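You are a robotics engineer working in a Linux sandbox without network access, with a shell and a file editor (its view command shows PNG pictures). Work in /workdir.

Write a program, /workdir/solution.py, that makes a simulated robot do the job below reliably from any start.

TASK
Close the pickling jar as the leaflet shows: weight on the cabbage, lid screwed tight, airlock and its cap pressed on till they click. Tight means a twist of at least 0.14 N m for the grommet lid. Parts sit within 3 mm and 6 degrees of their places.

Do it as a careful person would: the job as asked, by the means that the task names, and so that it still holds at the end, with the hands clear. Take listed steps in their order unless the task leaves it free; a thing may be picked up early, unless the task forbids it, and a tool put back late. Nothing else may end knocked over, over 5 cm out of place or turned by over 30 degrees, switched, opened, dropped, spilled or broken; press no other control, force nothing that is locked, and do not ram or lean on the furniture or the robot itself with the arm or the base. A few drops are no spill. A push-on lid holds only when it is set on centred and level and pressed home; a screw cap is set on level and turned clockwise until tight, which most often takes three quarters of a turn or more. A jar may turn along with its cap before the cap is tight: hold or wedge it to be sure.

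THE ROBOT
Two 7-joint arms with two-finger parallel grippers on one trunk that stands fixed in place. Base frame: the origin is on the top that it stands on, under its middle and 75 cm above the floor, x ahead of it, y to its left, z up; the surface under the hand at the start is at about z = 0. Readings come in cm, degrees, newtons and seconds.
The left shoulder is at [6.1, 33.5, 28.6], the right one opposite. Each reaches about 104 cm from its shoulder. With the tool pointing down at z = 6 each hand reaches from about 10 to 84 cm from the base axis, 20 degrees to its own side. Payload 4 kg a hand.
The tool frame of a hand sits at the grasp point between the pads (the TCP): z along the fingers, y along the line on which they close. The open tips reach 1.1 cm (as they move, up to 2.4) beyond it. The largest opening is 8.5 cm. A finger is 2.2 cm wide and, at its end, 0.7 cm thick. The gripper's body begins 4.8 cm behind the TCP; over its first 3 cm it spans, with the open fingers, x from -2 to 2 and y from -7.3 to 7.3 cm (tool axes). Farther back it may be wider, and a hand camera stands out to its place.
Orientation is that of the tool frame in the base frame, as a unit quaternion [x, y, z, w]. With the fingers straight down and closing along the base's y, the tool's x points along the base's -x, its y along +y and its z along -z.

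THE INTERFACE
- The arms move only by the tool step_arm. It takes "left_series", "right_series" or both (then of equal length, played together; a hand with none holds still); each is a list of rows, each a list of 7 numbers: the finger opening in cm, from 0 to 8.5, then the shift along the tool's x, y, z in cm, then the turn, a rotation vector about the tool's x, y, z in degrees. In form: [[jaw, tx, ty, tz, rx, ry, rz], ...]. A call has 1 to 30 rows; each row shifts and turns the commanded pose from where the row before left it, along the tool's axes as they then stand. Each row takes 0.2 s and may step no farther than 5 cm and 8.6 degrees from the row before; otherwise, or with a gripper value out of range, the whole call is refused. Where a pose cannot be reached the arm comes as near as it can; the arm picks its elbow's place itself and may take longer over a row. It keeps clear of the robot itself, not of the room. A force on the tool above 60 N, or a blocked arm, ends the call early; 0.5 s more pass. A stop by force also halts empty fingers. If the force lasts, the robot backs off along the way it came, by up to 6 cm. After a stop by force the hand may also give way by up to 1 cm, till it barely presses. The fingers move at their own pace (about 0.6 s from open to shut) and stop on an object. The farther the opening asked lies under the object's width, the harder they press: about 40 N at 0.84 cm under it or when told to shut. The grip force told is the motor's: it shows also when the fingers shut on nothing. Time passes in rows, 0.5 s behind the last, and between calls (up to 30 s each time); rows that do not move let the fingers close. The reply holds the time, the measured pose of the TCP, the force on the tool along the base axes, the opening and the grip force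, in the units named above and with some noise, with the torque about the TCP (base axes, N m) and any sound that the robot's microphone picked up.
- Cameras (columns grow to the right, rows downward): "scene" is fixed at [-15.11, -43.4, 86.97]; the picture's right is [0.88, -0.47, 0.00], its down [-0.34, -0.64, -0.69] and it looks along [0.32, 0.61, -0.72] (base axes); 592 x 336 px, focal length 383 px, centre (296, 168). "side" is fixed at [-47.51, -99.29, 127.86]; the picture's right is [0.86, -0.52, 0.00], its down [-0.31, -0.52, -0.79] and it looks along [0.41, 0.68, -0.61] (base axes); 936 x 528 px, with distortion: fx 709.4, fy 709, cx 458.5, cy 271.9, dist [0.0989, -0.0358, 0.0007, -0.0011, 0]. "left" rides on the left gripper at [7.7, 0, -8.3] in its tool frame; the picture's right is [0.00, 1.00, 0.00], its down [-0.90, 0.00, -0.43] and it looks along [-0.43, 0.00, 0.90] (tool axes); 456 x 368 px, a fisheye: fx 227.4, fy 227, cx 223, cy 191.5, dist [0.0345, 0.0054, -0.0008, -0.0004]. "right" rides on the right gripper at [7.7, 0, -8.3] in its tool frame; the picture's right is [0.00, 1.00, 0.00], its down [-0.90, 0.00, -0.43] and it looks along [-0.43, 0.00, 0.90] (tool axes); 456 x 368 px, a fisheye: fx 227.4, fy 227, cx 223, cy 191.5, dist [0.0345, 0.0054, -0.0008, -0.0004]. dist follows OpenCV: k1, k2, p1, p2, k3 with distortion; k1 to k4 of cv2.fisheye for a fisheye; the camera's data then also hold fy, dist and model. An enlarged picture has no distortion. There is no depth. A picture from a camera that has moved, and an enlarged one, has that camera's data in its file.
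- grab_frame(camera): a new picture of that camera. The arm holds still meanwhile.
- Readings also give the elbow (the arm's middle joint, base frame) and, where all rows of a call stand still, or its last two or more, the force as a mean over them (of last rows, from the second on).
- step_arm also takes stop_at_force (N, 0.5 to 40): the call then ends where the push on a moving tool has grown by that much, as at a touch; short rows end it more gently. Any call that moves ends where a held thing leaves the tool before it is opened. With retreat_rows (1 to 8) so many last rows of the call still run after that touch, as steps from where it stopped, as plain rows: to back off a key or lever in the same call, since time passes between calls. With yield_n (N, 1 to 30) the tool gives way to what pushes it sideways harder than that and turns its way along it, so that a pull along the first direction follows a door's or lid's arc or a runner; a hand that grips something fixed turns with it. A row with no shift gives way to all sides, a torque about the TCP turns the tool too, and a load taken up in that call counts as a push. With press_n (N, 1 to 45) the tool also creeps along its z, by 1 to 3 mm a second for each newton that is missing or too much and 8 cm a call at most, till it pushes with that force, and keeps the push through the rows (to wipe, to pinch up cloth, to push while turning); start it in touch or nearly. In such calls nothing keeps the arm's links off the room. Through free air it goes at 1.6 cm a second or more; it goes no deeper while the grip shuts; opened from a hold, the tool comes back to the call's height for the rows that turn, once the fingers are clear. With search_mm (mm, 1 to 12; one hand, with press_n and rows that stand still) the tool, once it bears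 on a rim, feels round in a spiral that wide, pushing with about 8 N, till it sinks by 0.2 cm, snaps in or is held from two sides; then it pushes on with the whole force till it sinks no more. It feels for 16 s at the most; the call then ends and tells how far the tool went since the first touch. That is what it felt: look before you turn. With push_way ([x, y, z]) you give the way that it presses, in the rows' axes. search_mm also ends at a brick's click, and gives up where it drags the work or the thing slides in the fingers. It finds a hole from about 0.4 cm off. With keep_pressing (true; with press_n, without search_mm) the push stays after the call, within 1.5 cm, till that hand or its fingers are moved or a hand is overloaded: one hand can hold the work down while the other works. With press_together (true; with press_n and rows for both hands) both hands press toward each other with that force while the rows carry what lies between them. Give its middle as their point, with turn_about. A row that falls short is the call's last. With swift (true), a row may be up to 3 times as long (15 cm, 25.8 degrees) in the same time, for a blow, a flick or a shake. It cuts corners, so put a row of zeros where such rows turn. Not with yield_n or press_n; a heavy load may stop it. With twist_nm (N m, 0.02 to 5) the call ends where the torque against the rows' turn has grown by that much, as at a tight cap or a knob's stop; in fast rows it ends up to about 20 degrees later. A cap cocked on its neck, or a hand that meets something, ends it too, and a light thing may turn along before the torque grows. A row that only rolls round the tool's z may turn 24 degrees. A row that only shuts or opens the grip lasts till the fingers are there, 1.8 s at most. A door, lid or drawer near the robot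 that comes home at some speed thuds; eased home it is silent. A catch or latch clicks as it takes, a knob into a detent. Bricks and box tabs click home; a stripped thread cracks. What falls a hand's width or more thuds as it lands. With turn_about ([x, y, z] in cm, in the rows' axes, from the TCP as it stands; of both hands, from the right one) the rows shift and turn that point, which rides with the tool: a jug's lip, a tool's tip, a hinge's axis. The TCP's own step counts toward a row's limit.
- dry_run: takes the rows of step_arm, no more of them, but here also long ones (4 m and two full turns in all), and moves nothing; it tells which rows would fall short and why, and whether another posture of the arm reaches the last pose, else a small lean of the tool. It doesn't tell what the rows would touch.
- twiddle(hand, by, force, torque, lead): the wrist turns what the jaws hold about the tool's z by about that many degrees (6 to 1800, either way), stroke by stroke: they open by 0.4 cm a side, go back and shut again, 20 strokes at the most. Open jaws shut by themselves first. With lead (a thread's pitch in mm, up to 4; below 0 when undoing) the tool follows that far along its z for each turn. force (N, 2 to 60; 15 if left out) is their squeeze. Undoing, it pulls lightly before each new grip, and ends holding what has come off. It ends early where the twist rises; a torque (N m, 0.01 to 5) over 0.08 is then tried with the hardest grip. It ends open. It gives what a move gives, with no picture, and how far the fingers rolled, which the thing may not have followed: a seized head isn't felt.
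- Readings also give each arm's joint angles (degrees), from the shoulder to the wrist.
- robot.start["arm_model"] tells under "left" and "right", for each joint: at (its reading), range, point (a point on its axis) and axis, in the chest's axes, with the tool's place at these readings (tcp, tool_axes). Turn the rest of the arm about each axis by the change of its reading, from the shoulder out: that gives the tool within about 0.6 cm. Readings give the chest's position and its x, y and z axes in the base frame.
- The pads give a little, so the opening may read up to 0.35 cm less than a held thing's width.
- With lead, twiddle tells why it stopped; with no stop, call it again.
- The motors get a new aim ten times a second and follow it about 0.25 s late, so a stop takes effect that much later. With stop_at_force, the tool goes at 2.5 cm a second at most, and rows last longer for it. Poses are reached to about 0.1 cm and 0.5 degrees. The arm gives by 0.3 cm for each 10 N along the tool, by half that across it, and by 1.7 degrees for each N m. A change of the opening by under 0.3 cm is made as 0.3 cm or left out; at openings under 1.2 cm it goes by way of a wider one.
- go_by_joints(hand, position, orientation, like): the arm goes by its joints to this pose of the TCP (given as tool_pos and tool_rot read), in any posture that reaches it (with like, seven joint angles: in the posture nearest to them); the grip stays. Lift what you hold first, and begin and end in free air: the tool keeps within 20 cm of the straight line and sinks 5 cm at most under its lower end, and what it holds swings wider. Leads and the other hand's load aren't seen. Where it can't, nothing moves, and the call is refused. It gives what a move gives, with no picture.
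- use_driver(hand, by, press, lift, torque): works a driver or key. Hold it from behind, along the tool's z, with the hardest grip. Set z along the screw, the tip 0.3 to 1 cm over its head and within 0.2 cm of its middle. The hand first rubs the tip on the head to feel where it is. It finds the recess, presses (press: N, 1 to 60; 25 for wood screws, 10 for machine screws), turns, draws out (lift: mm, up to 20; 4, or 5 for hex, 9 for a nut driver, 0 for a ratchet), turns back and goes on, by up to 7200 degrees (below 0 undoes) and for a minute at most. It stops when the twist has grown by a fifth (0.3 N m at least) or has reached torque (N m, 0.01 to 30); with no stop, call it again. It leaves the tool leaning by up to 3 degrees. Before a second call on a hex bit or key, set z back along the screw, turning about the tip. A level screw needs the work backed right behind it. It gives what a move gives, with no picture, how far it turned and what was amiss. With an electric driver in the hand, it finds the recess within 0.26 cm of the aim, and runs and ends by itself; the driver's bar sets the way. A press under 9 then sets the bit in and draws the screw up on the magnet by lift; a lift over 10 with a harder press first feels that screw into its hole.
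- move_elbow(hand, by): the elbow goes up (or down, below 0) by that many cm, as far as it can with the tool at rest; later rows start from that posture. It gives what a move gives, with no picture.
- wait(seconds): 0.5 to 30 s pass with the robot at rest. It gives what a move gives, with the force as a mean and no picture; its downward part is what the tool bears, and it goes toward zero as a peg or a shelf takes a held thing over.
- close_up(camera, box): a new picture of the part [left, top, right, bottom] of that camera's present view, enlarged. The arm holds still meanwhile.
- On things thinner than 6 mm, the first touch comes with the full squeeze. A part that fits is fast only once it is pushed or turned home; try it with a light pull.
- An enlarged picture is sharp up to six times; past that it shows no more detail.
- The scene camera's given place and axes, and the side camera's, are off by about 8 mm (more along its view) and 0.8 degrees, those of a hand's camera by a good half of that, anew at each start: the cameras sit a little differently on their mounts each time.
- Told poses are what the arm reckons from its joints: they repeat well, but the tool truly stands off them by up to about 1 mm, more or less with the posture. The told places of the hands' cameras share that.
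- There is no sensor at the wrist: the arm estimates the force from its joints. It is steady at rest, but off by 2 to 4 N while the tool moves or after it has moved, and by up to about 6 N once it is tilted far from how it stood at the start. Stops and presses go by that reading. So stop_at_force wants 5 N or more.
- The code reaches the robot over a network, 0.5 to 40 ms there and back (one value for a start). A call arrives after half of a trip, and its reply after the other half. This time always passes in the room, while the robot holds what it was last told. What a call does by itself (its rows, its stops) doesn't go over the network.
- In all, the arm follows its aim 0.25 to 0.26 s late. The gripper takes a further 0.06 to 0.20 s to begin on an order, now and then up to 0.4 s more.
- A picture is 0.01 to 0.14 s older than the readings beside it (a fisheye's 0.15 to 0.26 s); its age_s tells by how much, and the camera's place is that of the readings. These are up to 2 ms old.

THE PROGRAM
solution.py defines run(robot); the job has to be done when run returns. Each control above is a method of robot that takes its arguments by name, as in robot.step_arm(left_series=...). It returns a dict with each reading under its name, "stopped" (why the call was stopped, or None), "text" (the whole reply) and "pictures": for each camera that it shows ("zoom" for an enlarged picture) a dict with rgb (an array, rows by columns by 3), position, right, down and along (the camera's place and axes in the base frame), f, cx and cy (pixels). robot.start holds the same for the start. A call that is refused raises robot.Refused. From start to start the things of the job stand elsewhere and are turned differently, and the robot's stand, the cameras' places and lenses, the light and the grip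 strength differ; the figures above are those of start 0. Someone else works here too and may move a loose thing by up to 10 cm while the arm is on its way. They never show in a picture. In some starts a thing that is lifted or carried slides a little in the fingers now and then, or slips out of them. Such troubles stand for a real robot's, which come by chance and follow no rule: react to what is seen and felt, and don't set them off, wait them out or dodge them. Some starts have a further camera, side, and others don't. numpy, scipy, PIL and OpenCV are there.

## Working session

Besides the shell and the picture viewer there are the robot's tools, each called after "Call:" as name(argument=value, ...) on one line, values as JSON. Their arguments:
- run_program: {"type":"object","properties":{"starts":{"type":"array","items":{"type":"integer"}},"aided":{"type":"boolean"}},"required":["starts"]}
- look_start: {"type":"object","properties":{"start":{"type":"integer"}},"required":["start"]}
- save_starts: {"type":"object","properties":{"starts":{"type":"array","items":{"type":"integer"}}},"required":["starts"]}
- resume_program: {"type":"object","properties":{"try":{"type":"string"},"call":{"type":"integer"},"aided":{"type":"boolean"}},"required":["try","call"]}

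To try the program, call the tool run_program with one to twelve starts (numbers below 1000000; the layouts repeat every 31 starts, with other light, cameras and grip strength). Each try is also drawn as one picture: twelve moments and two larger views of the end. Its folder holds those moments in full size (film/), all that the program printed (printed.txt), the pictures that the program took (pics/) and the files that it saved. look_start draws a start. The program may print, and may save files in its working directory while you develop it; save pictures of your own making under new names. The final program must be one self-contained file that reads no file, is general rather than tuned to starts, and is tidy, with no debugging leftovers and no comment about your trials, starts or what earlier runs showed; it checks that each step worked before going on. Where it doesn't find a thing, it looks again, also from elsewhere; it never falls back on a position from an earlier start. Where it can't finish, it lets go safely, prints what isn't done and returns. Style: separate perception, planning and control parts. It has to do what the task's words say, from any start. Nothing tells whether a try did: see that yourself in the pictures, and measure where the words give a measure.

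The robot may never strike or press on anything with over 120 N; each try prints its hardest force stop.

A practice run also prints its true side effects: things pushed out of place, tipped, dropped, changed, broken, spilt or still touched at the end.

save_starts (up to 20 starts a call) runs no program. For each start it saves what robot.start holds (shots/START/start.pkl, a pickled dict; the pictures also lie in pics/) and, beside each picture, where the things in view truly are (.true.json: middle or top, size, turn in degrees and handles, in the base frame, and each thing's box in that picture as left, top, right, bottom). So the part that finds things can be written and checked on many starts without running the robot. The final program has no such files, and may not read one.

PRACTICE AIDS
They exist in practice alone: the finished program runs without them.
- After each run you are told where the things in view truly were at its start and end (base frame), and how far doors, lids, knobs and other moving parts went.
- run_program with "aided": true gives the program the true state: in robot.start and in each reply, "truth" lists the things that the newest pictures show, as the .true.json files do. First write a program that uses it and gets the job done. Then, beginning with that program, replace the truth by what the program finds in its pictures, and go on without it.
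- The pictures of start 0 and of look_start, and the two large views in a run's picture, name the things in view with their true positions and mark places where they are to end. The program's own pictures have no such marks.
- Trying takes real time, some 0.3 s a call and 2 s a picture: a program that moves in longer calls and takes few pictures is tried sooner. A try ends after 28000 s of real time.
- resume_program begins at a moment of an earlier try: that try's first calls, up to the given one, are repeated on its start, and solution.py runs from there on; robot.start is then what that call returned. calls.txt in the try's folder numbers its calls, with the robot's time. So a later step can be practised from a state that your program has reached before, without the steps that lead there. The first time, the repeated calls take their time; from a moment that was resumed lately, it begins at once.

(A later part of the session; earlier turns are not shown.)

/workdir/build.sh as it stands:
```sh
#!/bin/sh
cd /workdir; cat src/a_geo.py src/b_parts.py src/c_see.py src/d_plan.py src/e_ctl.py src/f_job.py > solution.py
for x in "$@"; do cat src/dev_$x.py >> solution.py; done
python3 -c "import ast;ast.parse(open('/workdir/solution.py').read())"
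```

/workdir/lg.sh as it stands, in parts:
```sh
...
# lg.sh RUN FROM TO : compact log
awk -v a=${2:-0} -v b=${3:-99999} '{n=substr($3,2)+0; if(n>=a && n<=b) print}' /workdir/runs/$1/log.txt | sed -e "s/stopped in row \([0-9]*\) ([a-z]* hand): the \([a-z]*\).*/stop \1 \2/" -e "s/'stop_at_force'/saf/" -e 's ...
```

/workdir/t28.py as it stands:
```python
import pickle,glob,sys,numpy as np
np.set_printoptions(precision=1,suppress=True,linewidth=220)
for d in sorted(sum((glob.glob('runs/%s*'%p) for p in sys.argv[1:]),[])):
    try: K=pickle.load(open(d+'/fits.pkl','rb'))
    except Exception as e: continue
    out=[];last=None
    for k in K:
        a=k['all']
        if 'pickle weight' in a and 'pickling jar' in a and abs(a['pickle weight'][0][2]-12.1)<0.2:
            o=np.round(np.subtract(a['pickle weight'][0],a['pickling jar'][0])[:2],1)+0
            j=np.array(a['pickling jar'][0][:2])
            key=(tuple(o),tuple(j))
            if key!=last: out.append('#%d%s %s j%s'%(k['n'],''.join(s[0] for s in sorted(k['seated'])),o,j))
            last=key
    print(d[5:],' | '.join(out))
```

```bash
cd /workdir && for d in runs/071_*; do echo -n "${d#runs/071_} "; grep "checked weight" $d/log.txt | sed 's/.*checked weight //; s/ *0\. *\]/]/' | tr -s ' ' | tr '\n' ' '; echo; done; python3 t28.py 071_start208; n=$(grep -n "STEP screw_on" runs/071_start208/log.txt | cut -d: -f1); tail -n +$n runs/071_start208/log.txt | grep -v "move err" | sed -e "s/stopped in row \([0-9]*\) ([a-z]* hand): the \([a-z]*\).*/stop \1 \2/" -e "s/'stop_at_force'/saf/" -e 's/  */ /g' | cut -c1-180 | head -50
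```

```text
start206 [-0.01 0.04] [-0.11 0.05] [-0.02 -0.1] [0.11 0.08] [ 0.02 -0.04] [-0.01 -0.01] 
start208 [-0.04 -0.03] [ 0.12 -0.14] [ 0.05 -0.] 
start210 [ 0.07 -0.01] [-0.32 -0.06] [-0.07 0.01] 
start211 [-0.1 -0.02] [0.06 0.03] [0.03 0.01] 
start214 [-0.07 0.05] [0.1 0.02] [-0.12 0.08] [-0.07 0.09] 
start215 [ 0.05 -0.02] [0.03 0.04] [-0.1 0.04] [0.04 0.06] 
start216 [ 0.08 -0.05] [-0.02 0.07] [0.12 0.1] [-0.18 -0.05] [ 0.05 -0.1] 
start217 [ 0.02 -0.09] [-0.02 -0.03] 
start222 [0.1 0.01] [-0.12 0.03] [ 0.09 -0.04] [ 0.08 -0.01] 
start27 [-0.06 -0.] [ 0.08 -0.02] [-0.08 0.] [0.01 0.02] 
071_start208 #113w [ 0.  -0.1] j[ 22.2 -37.9] | #137w [ 0.1 -0.2] j[ 22.2 -37.9] | #161w [ 0.1 -0.1] j[ 22.2 -37.9] | #222lw [ 0.1 -0.1] j[ 22.3 -38.3] | #266lw [ 0.  -0.2] j[ 22.5 -38.5]
 254.4 310 #162 STEP screw_on
 254.4 312 #162 pickups lid deliveries 2s [('right', 4.5, -5, 0, 3.9), ('right', 4.5, -5, 0, 4.0), ('right', 4.5, -5, 0, 4.1)]
 265.8 324 #169 fit see lid q1.00 s0.82 [ 26.13 -19.69 1.1 ] t0.0 err [ 0.03 0.01 -0. ] true tilt 0 r [30, 10, -3, 136, 1, 39, -3]
 265.8 324 #169 TROUBLE the lid is not quite where it was seen
 268.1 330 #170 pickups lid deliveries 4s [('right', 4.5, -5, 0, 3.8), ('right', 4.5, -5, 0, 4.1), ('right', 4.5, -5, 0, 4.3)]
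 277.2 340 #175 fit see lid q0.99 s0.79 [ 26.15 -19.68 1.09] t0.0 err [ 0.05 0.01 -0.01] true tilt 0 r [30, 10, -2, 135, -2, 40, -20]
 282.3 347 #178 step 13 {saf: 6.0} [26.25, -19.68, 6.13] F [-1.1, 0.4, 2.4] T 0.23 w 6.51 ['stop 13 force
 283.3 350 #179 step 2 {saf: 6.0} [26.26, -19.7, 6.13] F [-0.6, 0.1, 1.9] T 0.25 w 6.51 ['stop 2 force
 283.3 350 #179 TROUBLE the fingers met something on the way to the lid
 286.7 356 #181 pickups lid deliveries 2s [('right', 4.5, -15, 0, 1.0), ('right', 4.5, -10, 0, 1.9), ('right', 4.5, -5, 0, 2.7)]
 294.2 363 #186 fit see lid q0.12 s0.07 [ 24.99 -19.09 1.1 ] t0.0 err [1.09 5.81 0. ] true tilt 0 r [32, 14, 0, 127, 0, 54, -2]
 294.2 366 #188 fit see lid q1.00 s0.80 [ 24.03 -24.92 1.09] t0.1 err [ 0.13 -0.03 -0.01] true tilt 0 r [32, 14, 0, 127, 0, 54, -2]
 294.2 366 #188 TROUBLE the lid is not quite where it was seen
 296.8 370 #189 pickups lid deliveries 2s [('right', 4.5, -15, 0, 0.5), ('right', 4.5, -15, 0, 0.5), ('right', 4.5, -27, 0, 1.3)]
 304.1 377 #194 fit see lid q0.99 s0.80 [ 23.96 -24.93 1.1 ] t0.0 err [ 0.06 -0.03 -0. ] true tilt 0 r [25, 9, 3, 134, -2, 51, -2]
 309.3 382 #197 step 13 {saf: 6.0} [24.37, -24.79, 5.51] F [0.3, -1.9, 0.8] T 0.29 w 6.51 
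 310.6 384 #198 grip right lid 4.55 [ 24.37 -24.79 5.53]
 313.3 389 #202 fit held lid q1.00 s0.77 [ 27.09 -27.33 3.12] t0.5 err [ 0.11 -0.03 0.02] true tilt 0 r [19, 26, 4, 132, -1, 37, 5]
 319.2 400 #206 fit see jar q0.84 s0.52 [ 21.97 -38.06 1.12] t0.2 err [-0.21 -0.14 0.02] true tilt 0 r [-14, 2, 35, 123, 11, 65, 43]
 323.2 408 #210 fit held lid q1.00 s0.81 [ 22.27 -38.23 16.38] t0.5 err [-0.02 -0.13 -0.02] true tilt 0 offjar [ 0.1 -0.2] r [4, 0, 16, 129, 4, 65, 10]
 323.2 409 #211 fit see jar q0.91 s0.60 [ 22.27 -38.11 1.12] t0.1 err [ 0.08 -0.2 0.02] true tilt 0 r [4, 0, 16, 129, 4, 65, 10]
 326.1 415 #213 step 16 {saf: 6.0} [22.72, -38.26, 18.56] F [-3.2, -3.9, 0.1] T 0.14 w 4.44 ['stop 6 force
 327.3 418 #214 step 11 {saf: 6.0} [22.7, -38.29, 18.55] F [-3.3, -3.5, 0.4] T 0.05 w 4.44 ['stop 3 force
 327.3 418 #214 let go lid off 0.83 [-0.04 -0.12] tilt 0.1
 335.4 427 #222 fit see lid q1.00 s0.86 [ 22.36 -38.53 13.91] t0.0 err [ 0.06 -0.23 0.01] true tilt 0 offjar [0. 0.] r [-19, -21, 1, 126, 0, 75, 20]
 335.4 427 #222 checked lid [0. 0. 0.]
 335.4 428 #222 from_above 1s [('right', 0, 150, 1.3), ('right', 0, 150, 1.5), ('right', 0, 150, 1.6)]
 342.2 435 #229 fit see lid q1.00 s0.82 [ 22.33 -38.52 13.9 ] t0.0 err [ 0.03 -0.22 -0. ] true tilt 0 offjar [0. 0.] r [-18, -15, 0, 130, 0, 65, 18]
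 347.1 440 #232 step 12 {saf: 6.0} [22.31, -38.49, 18.08] F [-0.7, 0.0, 0.4] T 0.1 w 6.56 
 348.5 442 #233 grip right lid 4.44 [ 22.34 -38.4 18.12]
 350.0 446 #234 step 5 {'press_n': 20} [22.35, -38.4, 18.11] F [-2.9, 4.8, 20.6] T 0.17 w 4.44 
 356.3 464 #235 step 29 {'press_n': 20, 'twist_nm': 0.45} [22.38, -38.5, 17.98] F [-3.7, 7.5, 19.1] T 0.2 w 4.44 
 359.3 471 #236 step 12 {'press_n': 3} [22.38, -38.56, 18.01] F [-1.8, 3.1, 1.7] T 0.29 w 4.44 
 365.5 478 #238 stroke twist 0.00 lid z 13.75
 366.7 479 #239 step 3 {saf: 6.0} [22.34, -38.52, 17.91] F [-1.0, 0.5, 0.6] T 0.25 w 6.45 
 367.8 482 #240 grip right lid 4.55 [ 22.34 -38.48 17.93]
 369.3 485 #241 step 5 {'press_n': 20} [22.35, -38.48, 17.92] F [-3.7, 4.6, 18.3] T 0.3 w 4.55 
 375.7 502 #242 step 29 {'press_n': 20, 'twist_nm': 0.45} [22.41, -38.45, 17.74] F [-1.1, 3.0, 18.6] T 0.47 w 4.55 
 378.6 509 #243 step 12 {'press_n': 3} [22.4, -38.46, 17.75] F [2.2, 2.0, 4.3] T 0.45 w 4.55 
 384.7 516 #245 stroke twist 0.02 lid z 13.59
 385.6 517 #246 step 2 {saf: 6.0} [22.32, -38.56, 17.84] F [0.2, -1.4, 1.3] T 0.08 w 6.51 
 386.9 519 #247 grip right lid 4.6 [ 22.27 -38.49 17.85]
 388.4 523 #248 step 5 {'press_n': 20} [22.29, -38.5, 17.84] F [-4.6, 3.7, 20.5] T 0.21 w 4.6 
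 394.8 538 #249 step 29 {'press_n': 20, 'twist_nm': 0.45} [22.47, -38.45, 17.66] F [-3.4, 4.5, 21.0] T 0.35 w 4.6 
 397.7 545 #250 step 12 {'press_n': 3} [22.45, -38.45, 17.67] F [0.5, 3.1, 3.1] T 0.33 w 4.6 
 403.8 551 #252 stroke twist 0.04 lid z 13.43
 404.7 552 #253 step 2 {saf: 6.0} [22.27, -38.47, 17.69] F [-0.1, 0.6, 0.4] T 0.32 w 6.69 
 406.0 554 #254 grip right lid 4.6 [ 22.28 -38.51 17.7 ]
 407.6 557 #255 step 5 {'press_n': 20} [22.29, -38.51, 17.7] F [-4.6, 1.0, 21.4] T 0.3 w 4.6 
 413.3 569 #256 step 29 {'press_n': 20, 'twist_nm': 0.45} [22.43, -38.47, 17.35] F [-1.2, 0.7, 1.5] T 0.16 w 4.44 ['stop 25 torque
```

```bash
cd /workdir && for r in 071_start210 071_start222 071_start214; do echo == $r; a=$(grep -n "RECENTRE" runs/$r/log.txt | head -1 | cut -d: -f1); tail -n +$((a-3)) runs/$r/log.txt | sed -e "s/stopped in row \([0-9]*\) ([a-z]* hand): the \([a-z]*\).*/stop \1 \2/" -e "s/'stop_at_force'/saf/" -e 's/  */ /g' | cut -d' ' -f4- | grep -v from_above | cut -c1-150 | head -28; done
```

```text
== 071_start210
#159 fit see jar q0.80 s0.50 [ 21.88 -38.03 1.12] t0.4 err [-0.08 -0. 0.02] true tilt 0 r [-8, -13, -2, 126, 0, 66, -129]
#160 fit see weight q1.00 s0.90 [ 21.96 -38.04 10.32] t0.0 err [-0.04 0.06 0.02] true tilt 0 offjar [ 0. -0.1] r [-8, -13, -2, 126, 0, 66, -129]
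#160 checked weight [ 0.07 -0.01 0. ]
#160 RECENTRE [ 0.07 -0.01 0. ]
#166 fit see jar q0.83 s0.54 [ 22.08 -38.03 1.13] t0.2 err [ 0.08 -0.01 0.03] true tilt 0 r [-15, 14, 2, 120, 4, 56, -158]
#170 step 18 {saf: 6.0} [22.25, -38.0, 15.37] F [-0.4, 0.4, -0.5] T 0.37 w 2.81 
#171 grip right weight 1.73 [ 22.29 -38.03 15.37]
#172 step 2 {saf: 6.0} [22.22, -38.0, 15.75] F [0.7, 1.4, -3.6] T 0.03 w 1.73 
#173 step 1 {saf: 6.0} [22.13, -37.96, 15.72] F [-0.2, 0.3, -1.9] T 0.08 w 1.73 
#174 step 2 {saf: 6.0} [22.06, -38.04, 15.46] F [0.8, 0.8, -2.2] T 0.02 w 1.73 
#174 let go weight off 0.03 [-0.12 -0.04] tilt 0.1
#182 fit see jar q0.82 s0.52 [ 22.03 -37.98 1.12] t0.3 err [0. 0.03 0.02] true tilt 0 r [0, -6, 1, 124, 0, 62, -89]
#183 fit see weight q1.00 s0.87 [ 21.71 -38.05 10.32] t0.0 err [0.01 0.05 0.02] true tilt 0 offjar [-0.3 -0.1] r [0, -6, 1, 124, 0, 62, -89]
#183 checked weight [-0.32 -0.06 0. ]
#183 RECENTRE [-0.32 -0.06 0. ]
#190 fit see jar q0.81 s0.51 [ 22.02 -37.99 1.12] t0.1 err [0. 0.02 0.02] true tilt 0 r [-12, -5, 1, 124, 2, 71, 9]
#194 step 18 {saf: 6.0} [22.19, -37.99, 15.47] F [0.0, -0.5, 1.4] T 0.11 w 2.76 
#195 grip right weight 1.8 [ 22.2 -38. 15.48]
#196 step 2 {saf: 6.0} [22.28, -37.96, 15.64] F [-0.9, 0.4, -2.1] T 0.03 w 1.8 
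#197 step 2 {saf: 6.0} [22.47, -37.99, 15.74] F [0.0, 0.1, -2.5] T -0.12 w 1.8 
#198 step 2 {saf: 6.0} [22.41, -38.05, 15.47] F [0.1, -0.1, -1.6] T 0.13 w 1.8 
#198 let go weight off 0.05 [ 0.1 -0.05] tilt 0.1
#206 fit see jar q0.88 s0.60 [ 22.01 -38.03 1.12] t0.3 err [-0.01 -0.01 0.02] true tilt 0 r [-15, -19, 0, 132, 0, 67, -30]
#207 fit see weight q1.00 s0.82 [ 21.94 -38.02 10.32] t0.1 err [ 0.04 -0.02 0.02] true tilt 0 offjar [-0.1 0. ] r [-15, -19, 0, 132, 0, 67, -30]
#207 checked weight [-0.07 0.01 0. ]
#207 STEP screw_on
#207 pickups lid deliveries 2s [('right', 4.5, -5, 0, 3.9), ('right', 4.5, -5, 0, 4.1), ('right', 4.5, 5, 0, 4.4)]
#214 fit see lid q0.96 s0.78 [ 28.81 -21.62 1.09] t0.0 err [ 0.01 -0.02 -0.01] true tilt 0 r [28, 11, 0, 134, 6, 38, 47]
== 071_start222
#96 fit see jar q0.93 s0.58 [ 26.74 -32.21 1.12] t0.3 err [-0.06 0.05 0.02] true tilt 0 r [-2, -10, 0, 126, 0, 64, 92]
#97 fit see weight q0.97 s0.79 [ 26.84 -32.21 10.35] t0.2 err [ 0.04 -0. 0.05] true tilt 0 offjar [0. 0.1] r [-2, -10, 0, 126, 0, 64, 92]
#97 checked weight [0.1 0.01 0. ]
#97 RECENTRE [0.1 0.01 0. ]
#104 fit see jar q0.77 s0.50 [ 26.78 -32.38 1.13] t0.3 err [-0.03 -0.05 0.03] true tilt 0 r [-20, -5, 2, 137, 0, 48, 43]
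#108 step 18 {saf: 6.0} [26.73, -32.18, 15.42] F [0.7, 0.0, -0.4] T 0.03 w 2.75 
#109 grip right weight 1.81 [ 26.74 -32.19 15.43]
#110 step 1 {saf: 6.0} [26.74, -32.16, 15.49] F [0.4, -0.5, -2.0] T 0.0 w 1.81 
#111 step 1 {saf: 6.0} [26.72, -32.29, 15.6] F [0.2, -0.3, -1.4] T -0.12 w 1.81 
#112 step 2 {saf: 6.0} [26.74, -32.16, 15.41] F [-0.1, -0.7, -0.2] T 0.03 w 1.81 ['stop 2 force
#113 step 1 {saf: 6.0} [26.65, -32.25, 15.43] F [0.8, 0.1, -0.3] T 0.0 w 1.81 
#113 let go weight off 0.15 [-0.11 -0.04] tilt 0.2
#121 fit see jar q0.92 s0.58 [ 26.82 -32.24 1.12] t0.3 err [-0.02 0.05 0.02] true tilt 0 r [0, -12, 1, 128, 0, 64, 46]
#122 fit see weight q1.00 s0.85 [ 26.69 -32.21 10.34] t0.1 err [-0. -0.01 0.04] true tilt 0 offjar [-0.1 0.1] r [0, -12, 1, 128, 0, 64, 46]
#122 checked weight [-0.12 0.03 0. ]
#122 RECENTRE [-0.12 0.03 0. ]
#129 fit see jar q0.93 s0.60 [ 26.79 -32.15 1.13] t0.3 err [-0.03 0.12 0.03] true tilt 0 r [22, -9, -2, 140, -1, 49, -24]
#133 step 18 {saf: 6.0} [26.72, -32.26, 15.33] F [0.7, -0.4, -0.1] T 0.03 w 2.79 
#134 grip right weight 1.81 [ 26.71 -32.25 15.33]
#135 step 2 {saf: 6.0} [26.71, -32.25, 15.55] F [0.6, 0.5, -2.7] T 0.04 w 1.81 
#136 step 1 {saf: 6.0} [26.85, -32.16, 15.65] F [-0.4, 0.3, -2.0] T -0.07 w 1.81 
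#137 step 2 {saf: 6.0} [26.94, -32.33, 15.35] F [-0.1, 0.9, 0.6] T 0.14 w 1.81 
#137 let go weight off 0.07 [ 0.11 -0.08] tilt 0.2
#145 fit see jar q0.92 s0.60 [ 26.79 -32.24 1.12] t0.3 err [-0.05 0.05 0.02] true tilt 0 r [0, -12, 1, 127, 1, 65, 46]
#146 fit see weight q0.96 s0.82 [ 26.88 -32.28 10.35] t0.2 err [-0.02 0.02 0.05] true tilt 0 offjar [0.1 0. ] r [0, -12, 1, 127, 1, 65, 46]
#146 checked weight [ 0.09 -0.04 0. ]
#146 RECENTRE [ 0.09 -0.04 0. ]
#153 fit see jar q0.91 s0.60 [ 26.79 -32.18 1.13] t0.3 err [-0.03 0.09 0.03] true tilt 0 r [24, -8, -1, 139, 0, 49, -32]
== 071_start214
#99 fit see jar q0.92 s0.61 [27.09 7.05 1.12] t0.2 err [0.06 0.03 0.02] true tilt 0 r [61, 20, -2, 92, 1, 68, -18]
#100 fit see weight q1.00 s0.86 [27.02 7.1 10.32] t0.1 err [0.02 0. 0.02] true tilt 0 offjar [0. 0.1] r [61, 20, -2, 92, 1, 68, -18]
#100 checked weight [-0.07 0.05 0. ]
#100 RECENTRE [-0.07 0.05 0. ]
#107 fit see jar q0.71 s0.53 [27.01 6.86 1.12] t0.2 err [ 0.01 -0.12 0.02] true tilt 0 r [69, 19, -1, 108, 1, 53, -93]
#111 step 18 {saf: 6.0} [27.03, 7.03, 15.32] F [0.3, -1.8, -0.2] T 0.22 w 2.79 
#112 grip right weight 1.77 [27.03 7.04 15.33]
#113 step 2 {saf: 6.0} [27.1, 7.1, 15.5] F [-0.7, -1.0, -1.7] T 0.02 w 1.77 
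#114 step 1 {saf: 6.0} [27.05, 7.09, 15.57] F [-0.8, -0.2, -2.3] T 0.01 w 1.77 
#115 step 2 {saf: 6.0} [27.17, 6.99, 15.34] F [-0.4, 0.1, -1.2] T -0.03 w 1.77 
#115 let go weight off 0.07 [ 0.09 -0.03] tilt 0.3
#123 fit see jar q0.95 s0.62 [27.11 7.05 1.12] t0.2 err [0.09 0.03 0.02] true tilt 0 r [62, 20, -2, 92, 0, 68, -18]
#124 fit see weight q0.95 s0.81 [27.21 7.06 10.32] t0.1 err [0.11 0.06 0.02] true tilt 0 offjar [0.1 0. ] r [62, 20, -2, 92, 0, 68, -18]
#124 checked weight [0.1 0.02 0. ]
#124 RECENTRE [0.1 0.02 0. ]
#131 fit see jar q0.80 s0.54 [27.08 6.87 1.12] t0.3 err [ 0.07 -0.09 0.02] true tilt 0 r [63, 17, 0, 111, 0, 52, -54]
#135 step 18 {saf: 6.0} [27.17, 7.01, 15.34] F [-0.5, 0.5, 0.9] T 0.08 w 2.79 
#136 grip right weight 1.77 [27.2 7.05 15.36]
#137 step 2 {saf: 6.0} [27.19, 7.03, 15.52] F [-1.4, 0.6, 0.0] T -0.13 w 1.77 
#138 step 1 {saf: 6.0} [27.02, 7.06, 15.57] F [-1.4, 0.1, -0.1] T -0.14 w 1.77 
#139 step 2 {saf: 6.0} [27.05, 7.08, 15.37] F [-1.9, -1.1, 0.0] T 0.0 w 1.77 
#139 let go weight off 0.10 [-0.06 0.03] tilt 0.0
#147 fit see jar q0.93 s0.61 [27.08 7.02 1.12] t0.2 err [0.06 0.01 0.02] true tilt 0 r [60, 20, -4, 92, 2, 68, -19]
#148 fit see weight q1.00 s0.86 [26.96 7.1 10.32] t0.1 err [0.06 0. 0.02] true tilt 0 offjar [-0.1 0.1] r [60, 20, -4, 92, 2, 68, -19]
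#148 checked weight [-0.12 0.08 0. ]
#148 RECENTRE [-0.12 0.08 0. ]
#155 fit see jar q0.97 s0.68 [27.1 7.04 1.13] t0.2 err [0.08 0.03 0.03] true tilt 0 r [70, 33, 0, 84, 0, 63, -88]
#159 step 18 {saf: 6.0} [27.05, 6.99, 15.35] F [-0.2, 0.1, 0.2] T 0.12 w 2.79 
```

```bash
cd /workdir && ./build.sh log && cat sm.sh
```

```text
#!/bin/sh
# sm.sh RUNPREFIX : troubles and notable lines of each run
for d in /workdir/runs/$1*; do echo "== $(basename $d) $(tail -1 $d/printed.txt | cut -c1-60)"; grep -h "TROUBLE\|DROPPED\|CRASH\|RECENTRE\|PRESS_HOME\|leant\|rakes\|turn over\|enter failed" $d/log.txt | grep -v "TROUBLE dropped" | sed -e 's/  */ /g' | cut -d' ' -f4- | cut -c1-${2:-110}; done
```

Call:
run_program(starts=[237,238,239,240,241,242,243,244,245,246,247,272], aided=true)

```text
start 237: the program ran to its end; ended at 647 s after 382 calls; force stops 0; side effects: none; picture: runs/072_start237/film.png
truly, at the start (base frame, cm): pickling jar middle [21.9, 1.2, 7.8], turned -89.0 degrees; pickle weight middle [27.2, -14.4, 2.9], turned -157.0 degrees; float bell middle [17.7, -8.9, 3.7], turned 3.0 degrees; grommet lid middle [25.6, 21.9, 2.9], turned -56.0 degrees; airlock cup middle [11.8, 22.0, 2.8], turned 169.0 degrees; vent cap middle [16.9, -15.1, 2.1], turned 136.0 degrees; pickling leaflet middle [50.5, 3.0, 13.3], turned -90.0 degrees; bean jug middle [47.0, -27.1, 4.3], turned -90.0 degrees; pickling board middle [25.4, 2.3, 2.1], turned -89.0 degrees; masa ball middle [50.1, 29.9, 3.3]
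truly, at the end (base frame, cm): pickling jar middle [22.1, 1.3, 7.8], turned -90.0 degrees; pickle weight middle [22.1, 1.3, 12.1], turned 162.0 degrees; float bell middle [22.1, 1.3, 20.7], turned -4.0 degrees; grommet lid middle [22.1, 1.3, 15.1], turned 142.0 degrees; airlock cup middle [22.1, 1.3, 18.7], turned -140.0 degrees; vent cap middle [22.1, 1.3, 23.3], turned 106.0 degrees; cherry stoner plunger middle [27.0, 79.0, 18.7], slid to -0.0 (shut 0.0, open 3.4); pickling board middle [25.5, 2.3, 2.1], turned -90.0 degrees; nutcracker lever middle [40.8, 60.0, 19.6], turned to -95.0 degrees (shut -95.0, open 0.0); pickling leaflet middle [50.5, 3.0, 13.3], turned -90.0 degrees
truly, parts that move: cherry stoner plunger slides from 0 (shut) to 34 (open) mm: -0 at the start, -0 to -0 on the way, -0 at the end; nutcracker lever turns from -95 (shut) to 0 (open) degrees: -95 at the start, -95 to -95 on the way, -95 at the end
The jar is closed.

start 238: the program ran to its end; ended at 433 s after 287 calls; force stops 0; side effects: none; picture: runs/072_start238/film.png
truly, at the start (base frame, cm): pickling jar middle [22.0, 2.0, 7.8], turned -90.0 degrees; pickle weight middle [31.4, -17.6, 2.9], turned 12.0 degrees; float bell middle [21.0, 11.4, 3.7], turned -132.0 degrees; grommet lid middle [24.7, 19.6, 2.9], turned 168.0 degrees; airlock cup middle [24.1, 28.3, 2.8], turned -175.0 degrees; vent cap middle [17.8, -17.1, 2.1], turned -166.0 degrees; nutcracker lever middle [40.8, 60.0, 19.6], turned to -95.0 degrees (shut -95.0, open 0.0); pickling leaflet middle [53.1, 2.1, 13.3], turned -88.0 degrees; pickling board middle [25.5, 3.0, 2.1], turned -90.0 degrees; pastry dough middle [57.1, 44.0, 3.3]; scrap cup middle [55.0, 59.5, 3.0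], turned 180.0 degrees; butter churn crank middle [72.0, 63.1, 23.7], turned to -0.0 degrees (shut 0.0, open 360.0); nutcracker middle [28.5, 60.0, 3.4], turned -90.0 degrees; masa ball middle [50.1, 29.9, 3.3]; pastry board middle [57.0, 40.0, 0.8], turned 180.0 degrees; cherry stoner plunger middle [27.0, 79.0, 18.7], slid to -0.0 (shut 0.0, open 3.4)
truly, at the end (base frame, cm): pickling jar middle [22.0, 2.2, 7.8], turned -92.0 degrees; pickle weight middle [22.0, 2.2, 12.1], turned -34.0 degrees; float bell middle [22.1, 2.1, 20.7], turned -157.0 degrees; grommet lid middle [22.0, 2.2, 15.1], turned -42.0 degrees; airlock cup middle [22.0, 2.2, 18.7], turned -50.0 degrees; vent cap middle [22.0, 2.2, 23.3], turned -51.0 degrees; cherry stoner plunger middle [27.0, 79.0, 18.7], slid to -0.0 (shut 0.0, open 3.4); pickling board middle [25.5, 3.0, 2.1], turned -90.0 degrees; nutcracker lever middle [40.8, 60.0, 19.6], turned to -95.0 degrees (shut -95.0, open 0.0); pickling leaflet middle [53.1, 2.1, 13.3], turned -88.0 degrees
truly, parts that move: nutcracker lever turns from -95 (shut) to 0 (open) degrees: -95 at the start, -95 to -95 on the way, -95 at the end; butter churn crank turns from 0 (shut) to 360 (open) degrees: -0 at the start, -0 to -0 on the way, -0 at the end; cherry stoner plunger slides from 0 (shut) to 34 (open) mm: -0 at the start, -0 to -0 on the way, -0 at the end
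The jar is closed.

start 239: the program ran to its end; ended at 629 s after 346 calls; force stops 0; side effects: none; picture: runs/072_start239/film.png
truly, at the start (base frame, cm): pickling jar middle [22.2, -37.9, 7.8], turned -90.0 degrees; pickle weight middle [29.2, -54.1, 2.9], turned 19.0 degrees; float bell middle [21.4, -56.6, 3.7], turned -4.0 degrees; grommet lid middle [26.1, -19.7, 2.9], turned 61.0 degrees; airlock cup middle [15.2, -28.7, 2.8], turned 68.0 degrees; vent cap middle [11.4, -56.7, 1.9], turned 87.0 degrees; nutcracker lever middle [40.8, 20.0, 19.6], turned to -95.0 degrees (shut -95.0, open 0.0); pastry dough middle [57.0, 4.0, 3.3]; masa ball middle [50.1, -10.1, 3.3]; masa ball middle [59.1, -11.1, 3.3]; pastry board middle [57.0, 0.0, 0.8], turned 180.0 degrees; butter churn crank middle [72.0, 23.1, 23.7], turned to -0.0 degrees (shut 0.0, open 360.0); rolling pin middle [74.0, 1.0, 2.8], turned -90.0 degrees; scrap cup middle [55.0, 19.5, 3.0], turned 180.0 degrees; pickling leaflet middle [52.3, -37.4, 13.3], turned -90.0 degrees; walnut middle [48.8, 28.9, 1.9], turned 1.0 degrees
truly, at the end (base frame, cm): pickling jar middle [22.4, -38.0, 7.8], turned -93.0 degrees; pickle weight middle [22.4, -38.0, 12.1], turned 56.0 degrees; float bell middle [22.4, -38.1, 20.7], turned 72.0 degrees; grommet lid middle [22.4, -38.0, 15.1], turned 180.0 degrees; airlock cup middle [22.4, -38.0, 18.7], turned 60.0 degrees; vent cap middle [22.4, -38.0, 23.3], turned 158.0 degrees; pickling board middle [25.7, -37.0, 2.1], turned -90.0 degrees; pickling leaflet middle [52.3, -37.4, 13.3], turned -90.0 degrees; cherry stoner plunger middle [27.0, 39.0, 18.7], slid to -0.0 (shut 0.0, open 3.4)
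truly, parts that move: nutcracker lever turns from -95 (shut) to 0 (open) degrees: -95 at the start, -95 to -95 on the way, -95 at the end; butter churn crank turns from 0 (shut) to 360 (open) degrees: -0 at the start, -0 to -0 on the way, -0 at the end; cherry stoner plunger slides from 0 (shut) to 34 (open) mm: -0 at the start, -0 to -0 on the way, -0 at the end
The jar is closed.

start 240: the program ran to its end; ended at 552 s after 358 calls; force stops 0; side effects: none; picture: runs/072_start240/film.png
truly, at the start (base frame, cm): pickling jar middle [22.0, 2.0, 7.8], turned -90.0 degrees; pickle weight middle [32.7, -17.6, 2.9], turned -11.0 degrees; float bell middle [20.1, -14.8, 3.7], turned -2.0 degrees; grommet lid middle [28.2, 20.7, 2.9], turned 83.0 degrees; airlock cup middle [19.1, 18.5, 2.8], turned -19.0 degrees; vent cap middle [12.6, 6.2, 2.1], turned -178.0 degrees; pickling leaflet middle [51.4, 2.4, 13.3], turned -92.0 degrees; bean jug middle [47.0, -27.1, 4.3], turned -90.0 degrees; masa ball middle [50.1, 29.9, 3.3]; masa ball middle [59.1, 28.9, 3.3]; pickling board middle [25.5, 3.0, 2.1], turned -90.0 degrees; pastry board middle [57.0, 40.0, 0.8], turned 180.0 degrees; pastry dough middle [57.0, 44.0, 3.3]; nutcracker lever middle [40.8, 60.0, 19.6], turned to -95.0 degrees (shut -95.0, open 0.0)
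truly, at the end (base frame, cm): pickling jar middle [22.0, 2.2, 7.8], turned -94.0 degrees; pickle weight middle [22.1, 2.2, 12.1], turned -4.0 degrees; float bell middle [22.0, 2.3, 20.7], turned 15.0 degrees; grommet lid middle [22.0, 2.2, 15.1], turned -109.0 degrees; airlock cup middle [22.0, 2.2, 18.7], turned -40.0 degrees; vent cap middle [22.0, 2.2, 23.3], turned -179.0 degrees; pickling board middle [25.5, 3.0, 2.1], turned -90.0 degrees; nutcracker lever middle [40.8, 60.0, 19.6], turned to -95.0 degrees (shut -95.0, open 0.0); pickling leaflet middle [51.4, 2.4, 13.3], turned -92.0 degrees
truly, parts that move: nutcracker lever turns from -95 (shut) to 0 (open) degrees: -95 at the start, -95 to -95 on the way, -95 at the end; cherry stoner plunger slides from 0 (shut) to 34 (open) mm: -0 at the start, -0 to -0 on the way, -0 at the end
Trouble: the fingers did not close on the lid
Trouble: the lid is not quite where it was seen
The jar is closed.

start 241: the simulator could not run this start; take another

start 242: the program ran to its end; ended at 442 s after 290 calls; force stops 0; side effects: none; picture: runs/072_start242/film.png
truly, at the start (base frame, cm): pickling jar middle [27.0, 7.0, 7.8], turned -90.0 degrees; pickle weight middle [38.2, 2.2, 2.9], turned -95.0 degrees; float bell middle [17.5, 5.4, 3.7], turned -85.0 degrees; grommet lid middle [39.0, 16.7, 2.9], turned 81.0 degrees; airlock cup middle [19.8, 15.5, 2.8], turned 91.0 degrees; vent cap middle [22.4, -13.3, 2.1], turned -5.0 degrees; pickling leaflet middle [58.1, 7.5, 13.3], turned -87.0 degrees; pickling board middle [30.5, 8.0, 2.1], turned -90.0 degrees; bean jug middle [52.0, -22.1, 4.3], turned -90.0 degrees; masa ball middle [55.1, 34.9, 3.3]; nutcracker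 lever middle [45.8, 65.0, 19.6], turned to -95.0 degrees (shut -95.0, open 0.0)
truly, at the end (base frame, cm): pickling jar middle [27.0, 7.2, 7.8], turned -95.0 degrees; pickle weight middle [27.0, 7.2, 12.1], turned -116.0 degrees; float bell middle [27.0, 7.2, 20.7], turned -178.0 degrees; grommet lid middle [27.0, 7.2, 15.1], turned -128.0 degrees; airlock cup middle [27.0, 7.2, 18.7], turned 160.0 degrees; vent cap middle [27.0, 7.2, 23.3], turned 50.0 degrees; pickling board middle [30.5, 8.0, 2.1], turned -90.0 degrees; cherry stoner plunger middle [32.0, 84.0, 18.7], slid to -0.0 (shut 0.0, open 3.4); nutcracker lever middle [45.8, 65.0, 19.6], turned to -95.0 degrees (shut -95.0, open 0.0); pickling leaflet middle [58.1, 7.5, 13.3], turned -87.0 degrees
truly, parts that move: nutcracker lever turns from -95 (shut) to 0 (open) degrees: -95 at the start, -95 to -95 on the way, -95 at the end; cherry stoner plunger slides from 0 (shut) to 34 (open) mm: -0 at the start, -0 to -0 on the way, -0 at the end
The jar is closed.

start 243: the program ran to its end; ended at 540 s after 340 calls; force stops 0; side effects: none; picture: runs/072_start243/film.png
truly, at the start (base frame, cm): pickling jar middle [22.0, 2.0, 7.8], turned -90.0 degrees; pickle weight middle [33.0, 10.2, 2.9], turned -62.0 degrees; float bell middle [20.6, -18.6, 3.7], turned -121.0 degrees; grommet lid middle [23.1, 24.2, 2.9], turned -85.0 degrees; airlock cup middle [36.4, 42.3, 1.8], turned 86.0 degrees; vent cap middle [14.7, -7.9, 2.1], turned 177.0 degrees; masa ball middle [50.1, 29.9, 3.3]; pickling leaflet middle [50.5, 3.0, 13.3], turned -90.0 degrees; masa ball middle [59.1, 28.9, 3.3]; pastry dough middle [57.1, 44.0, 3.3]; pastry board middle [57.0, 40.0, 0.8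], turned 180.0 degrees; pickling board middle [25.5, 3.0, 2.1], turned -90.0 degrees; bean jug middle [47.0, -27.1, 4.3], turned -90.0 degrees; nutcracker lever middle [40.8, 60.0, 19.6], turned to -95.0 degrees (shut -95.0, open 0.0); rolling pin middle [74.0, 41.0, 2.8], turned -90.0 degrees; scrap cup middle [55.0, 59.5, 3.0], turned 180.0 degrees
truly, at the end (base frame, cm): pickling jar middle [21.9, 2.3, 7.8], turned -93.0 degrees; pickle weight middle [22.0, 2.3, 12.1], turned -59.0 degrees; float bell middle [22.0, 2.3, 20.7], turned -144.0 degrees; grommet lid middle [21.9, 2.3, 15.1], turned 67.0 degrees; airlock cup middle [21.9, 2.3, 18.7], turned -89.0 degrees; vent cap middle [21.9, 2.3, 23.3], turned -173.0 degrees; cherry stoner plunger middle [27.0, 79.0, 18.7], slid to -0.0 (shut 0.0, open 3.4); pickling board middle [25.5, 3.0, 2.1], turned -90.0 degrees; nutcracker lever middle [40.8, 60.0, 19.6], turned to -95.0 degrees (shut -95.0, open 0.0); pickling leaflet middle [50.5, 3.0, 13.3], turned -90.0 degrees
truly, parts that move: nutcracker lever turns from -95 (shut) to 0 (open) degrees: -95 at the start, -95 to -95 on the way, -95 at the end; cherry stoner plunger slides from 0 (shut) to 34 (open) mm: -0 at the start, -0 to -0 on the way, -0 at the end
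The jar is closed.

start 244: the program ran to its end; ended at 603 s after 373 calls; force stops 0; side effects: none; picture: runs/072_start244/film.png
truly, at the start (base frame, cm): pickling jar middle [22.0, -3.0, 7.8], turned -90.0 degrees; pickle weight middle [23.5, -14.1, 2.9], turned 178.0 degrees; float bell middle [22.3, -24.2, 3.7], turned 15.0 degrees; grommet lid middle [28.5, 14.1, 2.9], turned 2.0 degrees; airlock cup middle [16.4, 12.6, 2.8], turned 45.0 degrees; vent cap middle [12.1, -22.8, 2.1], turned -90.0 degrees; pickling leaflet middle [53.2, -3.2, 13.3], turned -91.0 degrees; masa ball middle [59.1, 23.9, 3.3]; masa ball middle [50.1, 24.9, 3.3]; bean jug middle [47.0, -32.1, 4.3], turned -90.0 degrees; pastry board middle [57.0, 35.0, 0.8], turned 180.0 degrees; pastry dough middle [57.0, 39.0, 3.3]; dough bowl middle [84.0, 0.0, 3.8], turned 180.0 degrees; bread dough middle [84.8, 0.6, 2.8]; pickling board middle [25.5, -2.0, 2.1], turned -90.0 degrees
truly, at the end (base frame, cm): pickling jar middle [22.0, -2.9, 7.8], turned -92.0 degrees; pickle weight middle [22.0, -3.0, 12.1], turned -125.0 degrees; float bell middle [22.0, -2.9, 20.7], turned 106.0 degrees; grommet lid middle [22.0, -2.9, 15.1], turned 159.0 degrees; airlock cup middle [22.0, -2.9, 18.7], turned 129.0 degrees; vent cap middle [22.0, -2.9, 23.3], turned -91.0 degrees; pickling board middle [25.5, -2.0, 2.1], turned -90.0 degrees; pickling leaflet middle [53.2, -3.2, 13.3], turned -91.0 degrees
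truly, parts that move: cherry stoner plunger slides from 0 (shut) to 34 (open) mm: -0 at the start, -0 to -0 on the way, -0 at the end; nutcracker lever turns from -95 (shut) to 0 (open) degrees: -95 at the start, -95 to -95 on the way, -95 at the end
Trouble: the fingers did not close on the airlock cup
Trouble: the airlock cup is not quite where it was seen
The jar is closed.

start 245: the program ran to its end; ended at 589 s after 364 calls; force stops 0; side effects: none; picture: runs/072_start245/film.png
truly, at the start (base frame, cm): pickling jar middle [27.0, 7.0, 7.8], turned -90.0 degrees; pickle weight middle [38.6, 6.8, 2.9], turned -71.0 degrees; float bell middle [14.1, 25.3, 1.0], turned -84.0 degrees; grommet lid middle [38.9, 28.5, 2.9], turned 92.0 degrees; airlock cup middle [26.2, 44.1, 1.8], turned -89.0 degrees; vent cap middle [28.6, -14.1, 2.1], turned -23.0 degrees; pickling leaflet middle [55.5, 8.0, 13.3], turned -90.0 degrees; nutcracker lever middle [45.8, 65.0, 19.6], turned to -95.0 degrees (shut -95.0, open 0.0); pickling board middle [30.5, 8.0, 2.1], turned -90.0 degrees; bean jug middle [52.0, -22.1, 4.3], turned -90.0 degrees; cherry stoner plunger middle [32.0, 84.0, 18.7], slid to -0.0 (shut 0.0, open 3.4); nutcracker middle [33.5, 65.0, 3.4], turned -90.0 degrees; masa ball middle [55.1, 34.9, 3.3]
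truly, at the end (base frame, cm): pickling jar middle [27.1, 7.2, 7.8], turned -92.0 degrees; pickle weight middle [27.1, 7.1, 12.1], turned -44.0 degrees; float bell middle [27.2, 7.1, 20.7], turned -145.0 degrees; grommet lid middle [27.1, 7.2, 15.1], turned -106.0 degrees; airlock cup middle [27.1, 7.2, 18.7], turned -51.0 degrees; vent cap middle [27.1, 7.2, 23.3], turned -29.0 degrees; pickling board middle [30.5, 8.0, 2.1], turned -90.0 degrees; cherry stoner plunger middle [32.0, 84.0, 18.7], slid to -0.0 (shut 0.0, open 3.4); nutcracker lever middle [45.8, 65.0, 19.6], turned to -95.0 degrees (shut -95.0, open 0.0); pickling leaflet middle [55.5, 8.0, 13.3], turned -90.0 degrees
truly, parts that move: nutcracker lever turns from -95 (shut) to 0 (open) degrees: -95 at the start, -95 to -95 on the way, -95 at the end; cherry stoner plunger slides from 0 (shut) to 34 (open) mm: -0 at the start, -0 to -0 on the way, -0 at the end
Trouble: the airlock cup is no longer in the fingers
The jar is closed.

start 246: the program ran to its end; ended at 726 s after 414 calls; force stops 0; side effects: none; picture: runs/072_start246/film.png
truly, at the start (base frame, cm): pickling jar middle [27.0, -33.0, 7.8], turned -90.0 degrees; pickle weight middle [35.7, -47.6, 2.9], turned 36.0 degrees; float bell middle [13.6, -28.5, 1.0], turned 100.0 degrees; grommet lid middle [30.7, -19.6, 2.9], turned 33.0 degrees; airlock cup middle [20.7, -17.8, 2.8], turned -180.0 degrees; vent cap middle [24.3, -53.0, 2.1], turned 134.0 degrees; nutcracker lever middle [45.8, 25.0, 19.6], turned to -95.0 degrees (shut -95.0, open 0.0); pickling leaflet middle [56.0, -32.8, 13.3], turned -88.0 degrees; bean jug middle [52.0, -62.1, 4.3], turned -90.0 degrees; masa ball middle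 [55.1, -5.1, 3.3]; pickling board middle [30.5, -32.0, 2.1], turned -90.0 degrees; masa ball middle [64.1, -6.1, 3.3]; pastry dough middle [62.0, 9.0, 3.3]; pastry board middle [62.0, 5.0, 0.8], turned 180.0 degrees
truly, at the end (base frame, cm): pickling jar middle [27.1, -32.9, 7.8], turned -91.0 degrees; pickle weight middle [27.1, -33.0, 12.1], turned 95.0 degrees; float bell middle [27.1, -32.8, 20.7], turned -145.0 degrees; grommet lid middle [27.1, -32.9, 15.1], turned -109.0 degrees; airlock cup middle [27.1, -32.9, 18.7], turned -99.0 degrees; vent cap middle [27.1, -32.9, 23.3], turned -120.0 degrees; pickling board middle [30.5, -32.0, 2.1], turned -90.0 degrees; cherry stoner plunger middle [32.0, 44.0, 18.7], slid to -0.0 (shut 0.0, open 3.4); pickling leaflet middle [56.0, -32.8, 13.3], turned -88.0 degrees
truly, parts that move: nutcracker lever turns from -95 (shut) to 0 (open) degrees: -95 at the start, -95 to -95 on the way, -95 at the end; cherry stoner plunger slides from 0 (shut) to 34 (open) mm: -0 at the start, -0 to -0 on the way, -0 at the end
The jar is closed.

start 247: the program ran to its end; ended at 580 s after 360 calls; force stops 0; side effects: none; picture: runs/072_start247/film.png
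truly, at the start (base frame, cm): pickling jar middle [21.9, 0.8, 7.8], turned -89.0 degrees; pickle weight middle [27.5, 11.0, 2.9], turned 93.0 degrees; float bell middle [20.0, 12.3, 3.7], turned 144.0 degrees; grommet lid middle [21.9, 22.4, 2.9], turned 86.0 degrees; airlock cup middle [14.0, 13.1, 2.8], turned 64.0 degrees; vent cap middle [12.1, -1.3, 2.1], turned 43.0 degrees; pickling leaflet middle [50.8, 2.0, 13.3], turned -91.0 degrees; pickling board middle [25.3, 1.8, 2.1], turned -89.0 degrees; nutcracker lever middle [40.8, 60.0, 19.6], turned to -95.0 degrees (shut -95.0, open 0.0); masa ball middle [50.1, 29.9, 3.3]; bean jug middle [47.0, -27.1, 4.3], turned -90.0 degrees; masa ball middle [59.1, 28.9, 3.3]; pastry dough middle [57.1, 44.0, 3.3]
truly, at the end (base frame, cm): pickling jar middle [21.9, 0.8, 7.8], turned -90.0 degrees; pickle weight middle [21.9, 0.8, 12.1], turned 93.0 degrees; float bell middle [21.9, 0.7, 20.7], turned 160.0 degrees; grommet lid middle [21.9, 0.8, 15.1], turned -124.0 degrees; airlock cup middle [21.9, 0.8, 18.7], turned -47.0 degrees; vent cap middle [21.9, 0.8, 23.3], turned -8.0 degrees; cherry stoner plunger middle [27.0, 79.0, 18.7], slid to -0.0 (shut 0.0, open 3.4); pickling board middle [25.3, 1.8, 2.1], turned -89.0 degrees; nutcracker lever middle [40.8, 60.0, 19.6], turned to -95.0 degrees (shut -95.0, open 0.0); pickling leaflet middle [50.8, 2.0, 13.3], turned -91.0 degrees
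truly, parts that move: nutcracker lever turns from -95 (shut) to 0 (open) degrees: -95 at the start, -95 to -95 on the way, -95 at the end; cherry stoner plunger slides from 0 (shut) to 34 (open) mm: -0 at the start, -0 to -0 on the way, -0 at the end
Trouble: the fingers did not close on the lid
Trouble: the lid is not quite where it was seen
The jar is closed.

start 272: the program ran to its end; ended at 714 s after 387 calls; force stops 0; side effects: none; picture: runs/072_start272/film.png
truly, at the start (base frame, cm): pickling jar middle [22.0, -38.0, 7.8], turned -90.0 degrees; pickle weight middle [25.0, -50.9, 2.9], turned -167.0 degrees; float bell middle [13.1, -56.6, 3.7], turned 92.0 degrees; grommet lid middle [28.8, -21.6, 2.9], turned -32.0 degrees; airlock cup middle [-1.8, -19.4, 1.8], turned -167.0 degrees; vent cap middle [24.3, -60.9, 2.1], turned 165.0 degrees; masa ball middle [50.1, -10.1, 3.3]; masa ball middle [59.1, -11.1, 3.3]; pastry dough middle [57.0, 4.0, 3.3]; nutcracker lever middle [40.8, 20.0, 19.6], turned to -95.0 degrees (shut -95.0, open 0.0); pastry board middle [57.0, 0.0, 0.8], turned 180.0 degrees; pickling leaflet middle [53.5, -37.9, 13.3], turned -88.0 degrees; scrap cup middle [55.0, 19.5, 3.0], turned 180.0 degrees; rolling pin middle [74.0, 1.0, 2.8], turned -90.0 degrees; pickling board middle [25.5, -37.0, 2.1], turned -90.0 degrees; bean jug middle [47.0, -67.1, 4.3], turned -90.0 degrees
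truly, at the end (base frame, cm): pickling jar middle [22.1, -38.0, 7.8], turned -90.0 degrees; pickle weight middle [22.1, -38.0, 12.1], turned -136.0 degrees; float bell middle [22.2, -38.0, 20.7], turned 175.0 degrees; grommet lid middle [22.1, -38.0, 15.1], turned 58.0 degrees; airlock cup middle [22.1, -38.0, 18.7], turned 21.0 degrees; vent cap middle [22.1, -38.0, 23.3], turned -105.0 degrees; pickling board middle [25.5, -37.0, 2.1], turned -90.0 degrees; pickling leaflet middle [53.5, -37.9, 13.3], turned -88.0 degrees
truly, parts that move: nutcracker lever turns from -95 (shut) to 0 (open) degrees: -95 at the start, -95 to -95 on the way, -95 at the end; butter churn crank turns from 0 (shut) to 360 (open) degrees: -0 at the start, -0 to -0 on the way, -0 at the end; cherry stoner plunger slides from 0 (shut) to 34 (open) mm: -0 at the start, -0 to -0 on the way, -0 at the end
Trouble: the arm cannot bring the airlock cup to the jar
The jar is closed.
```

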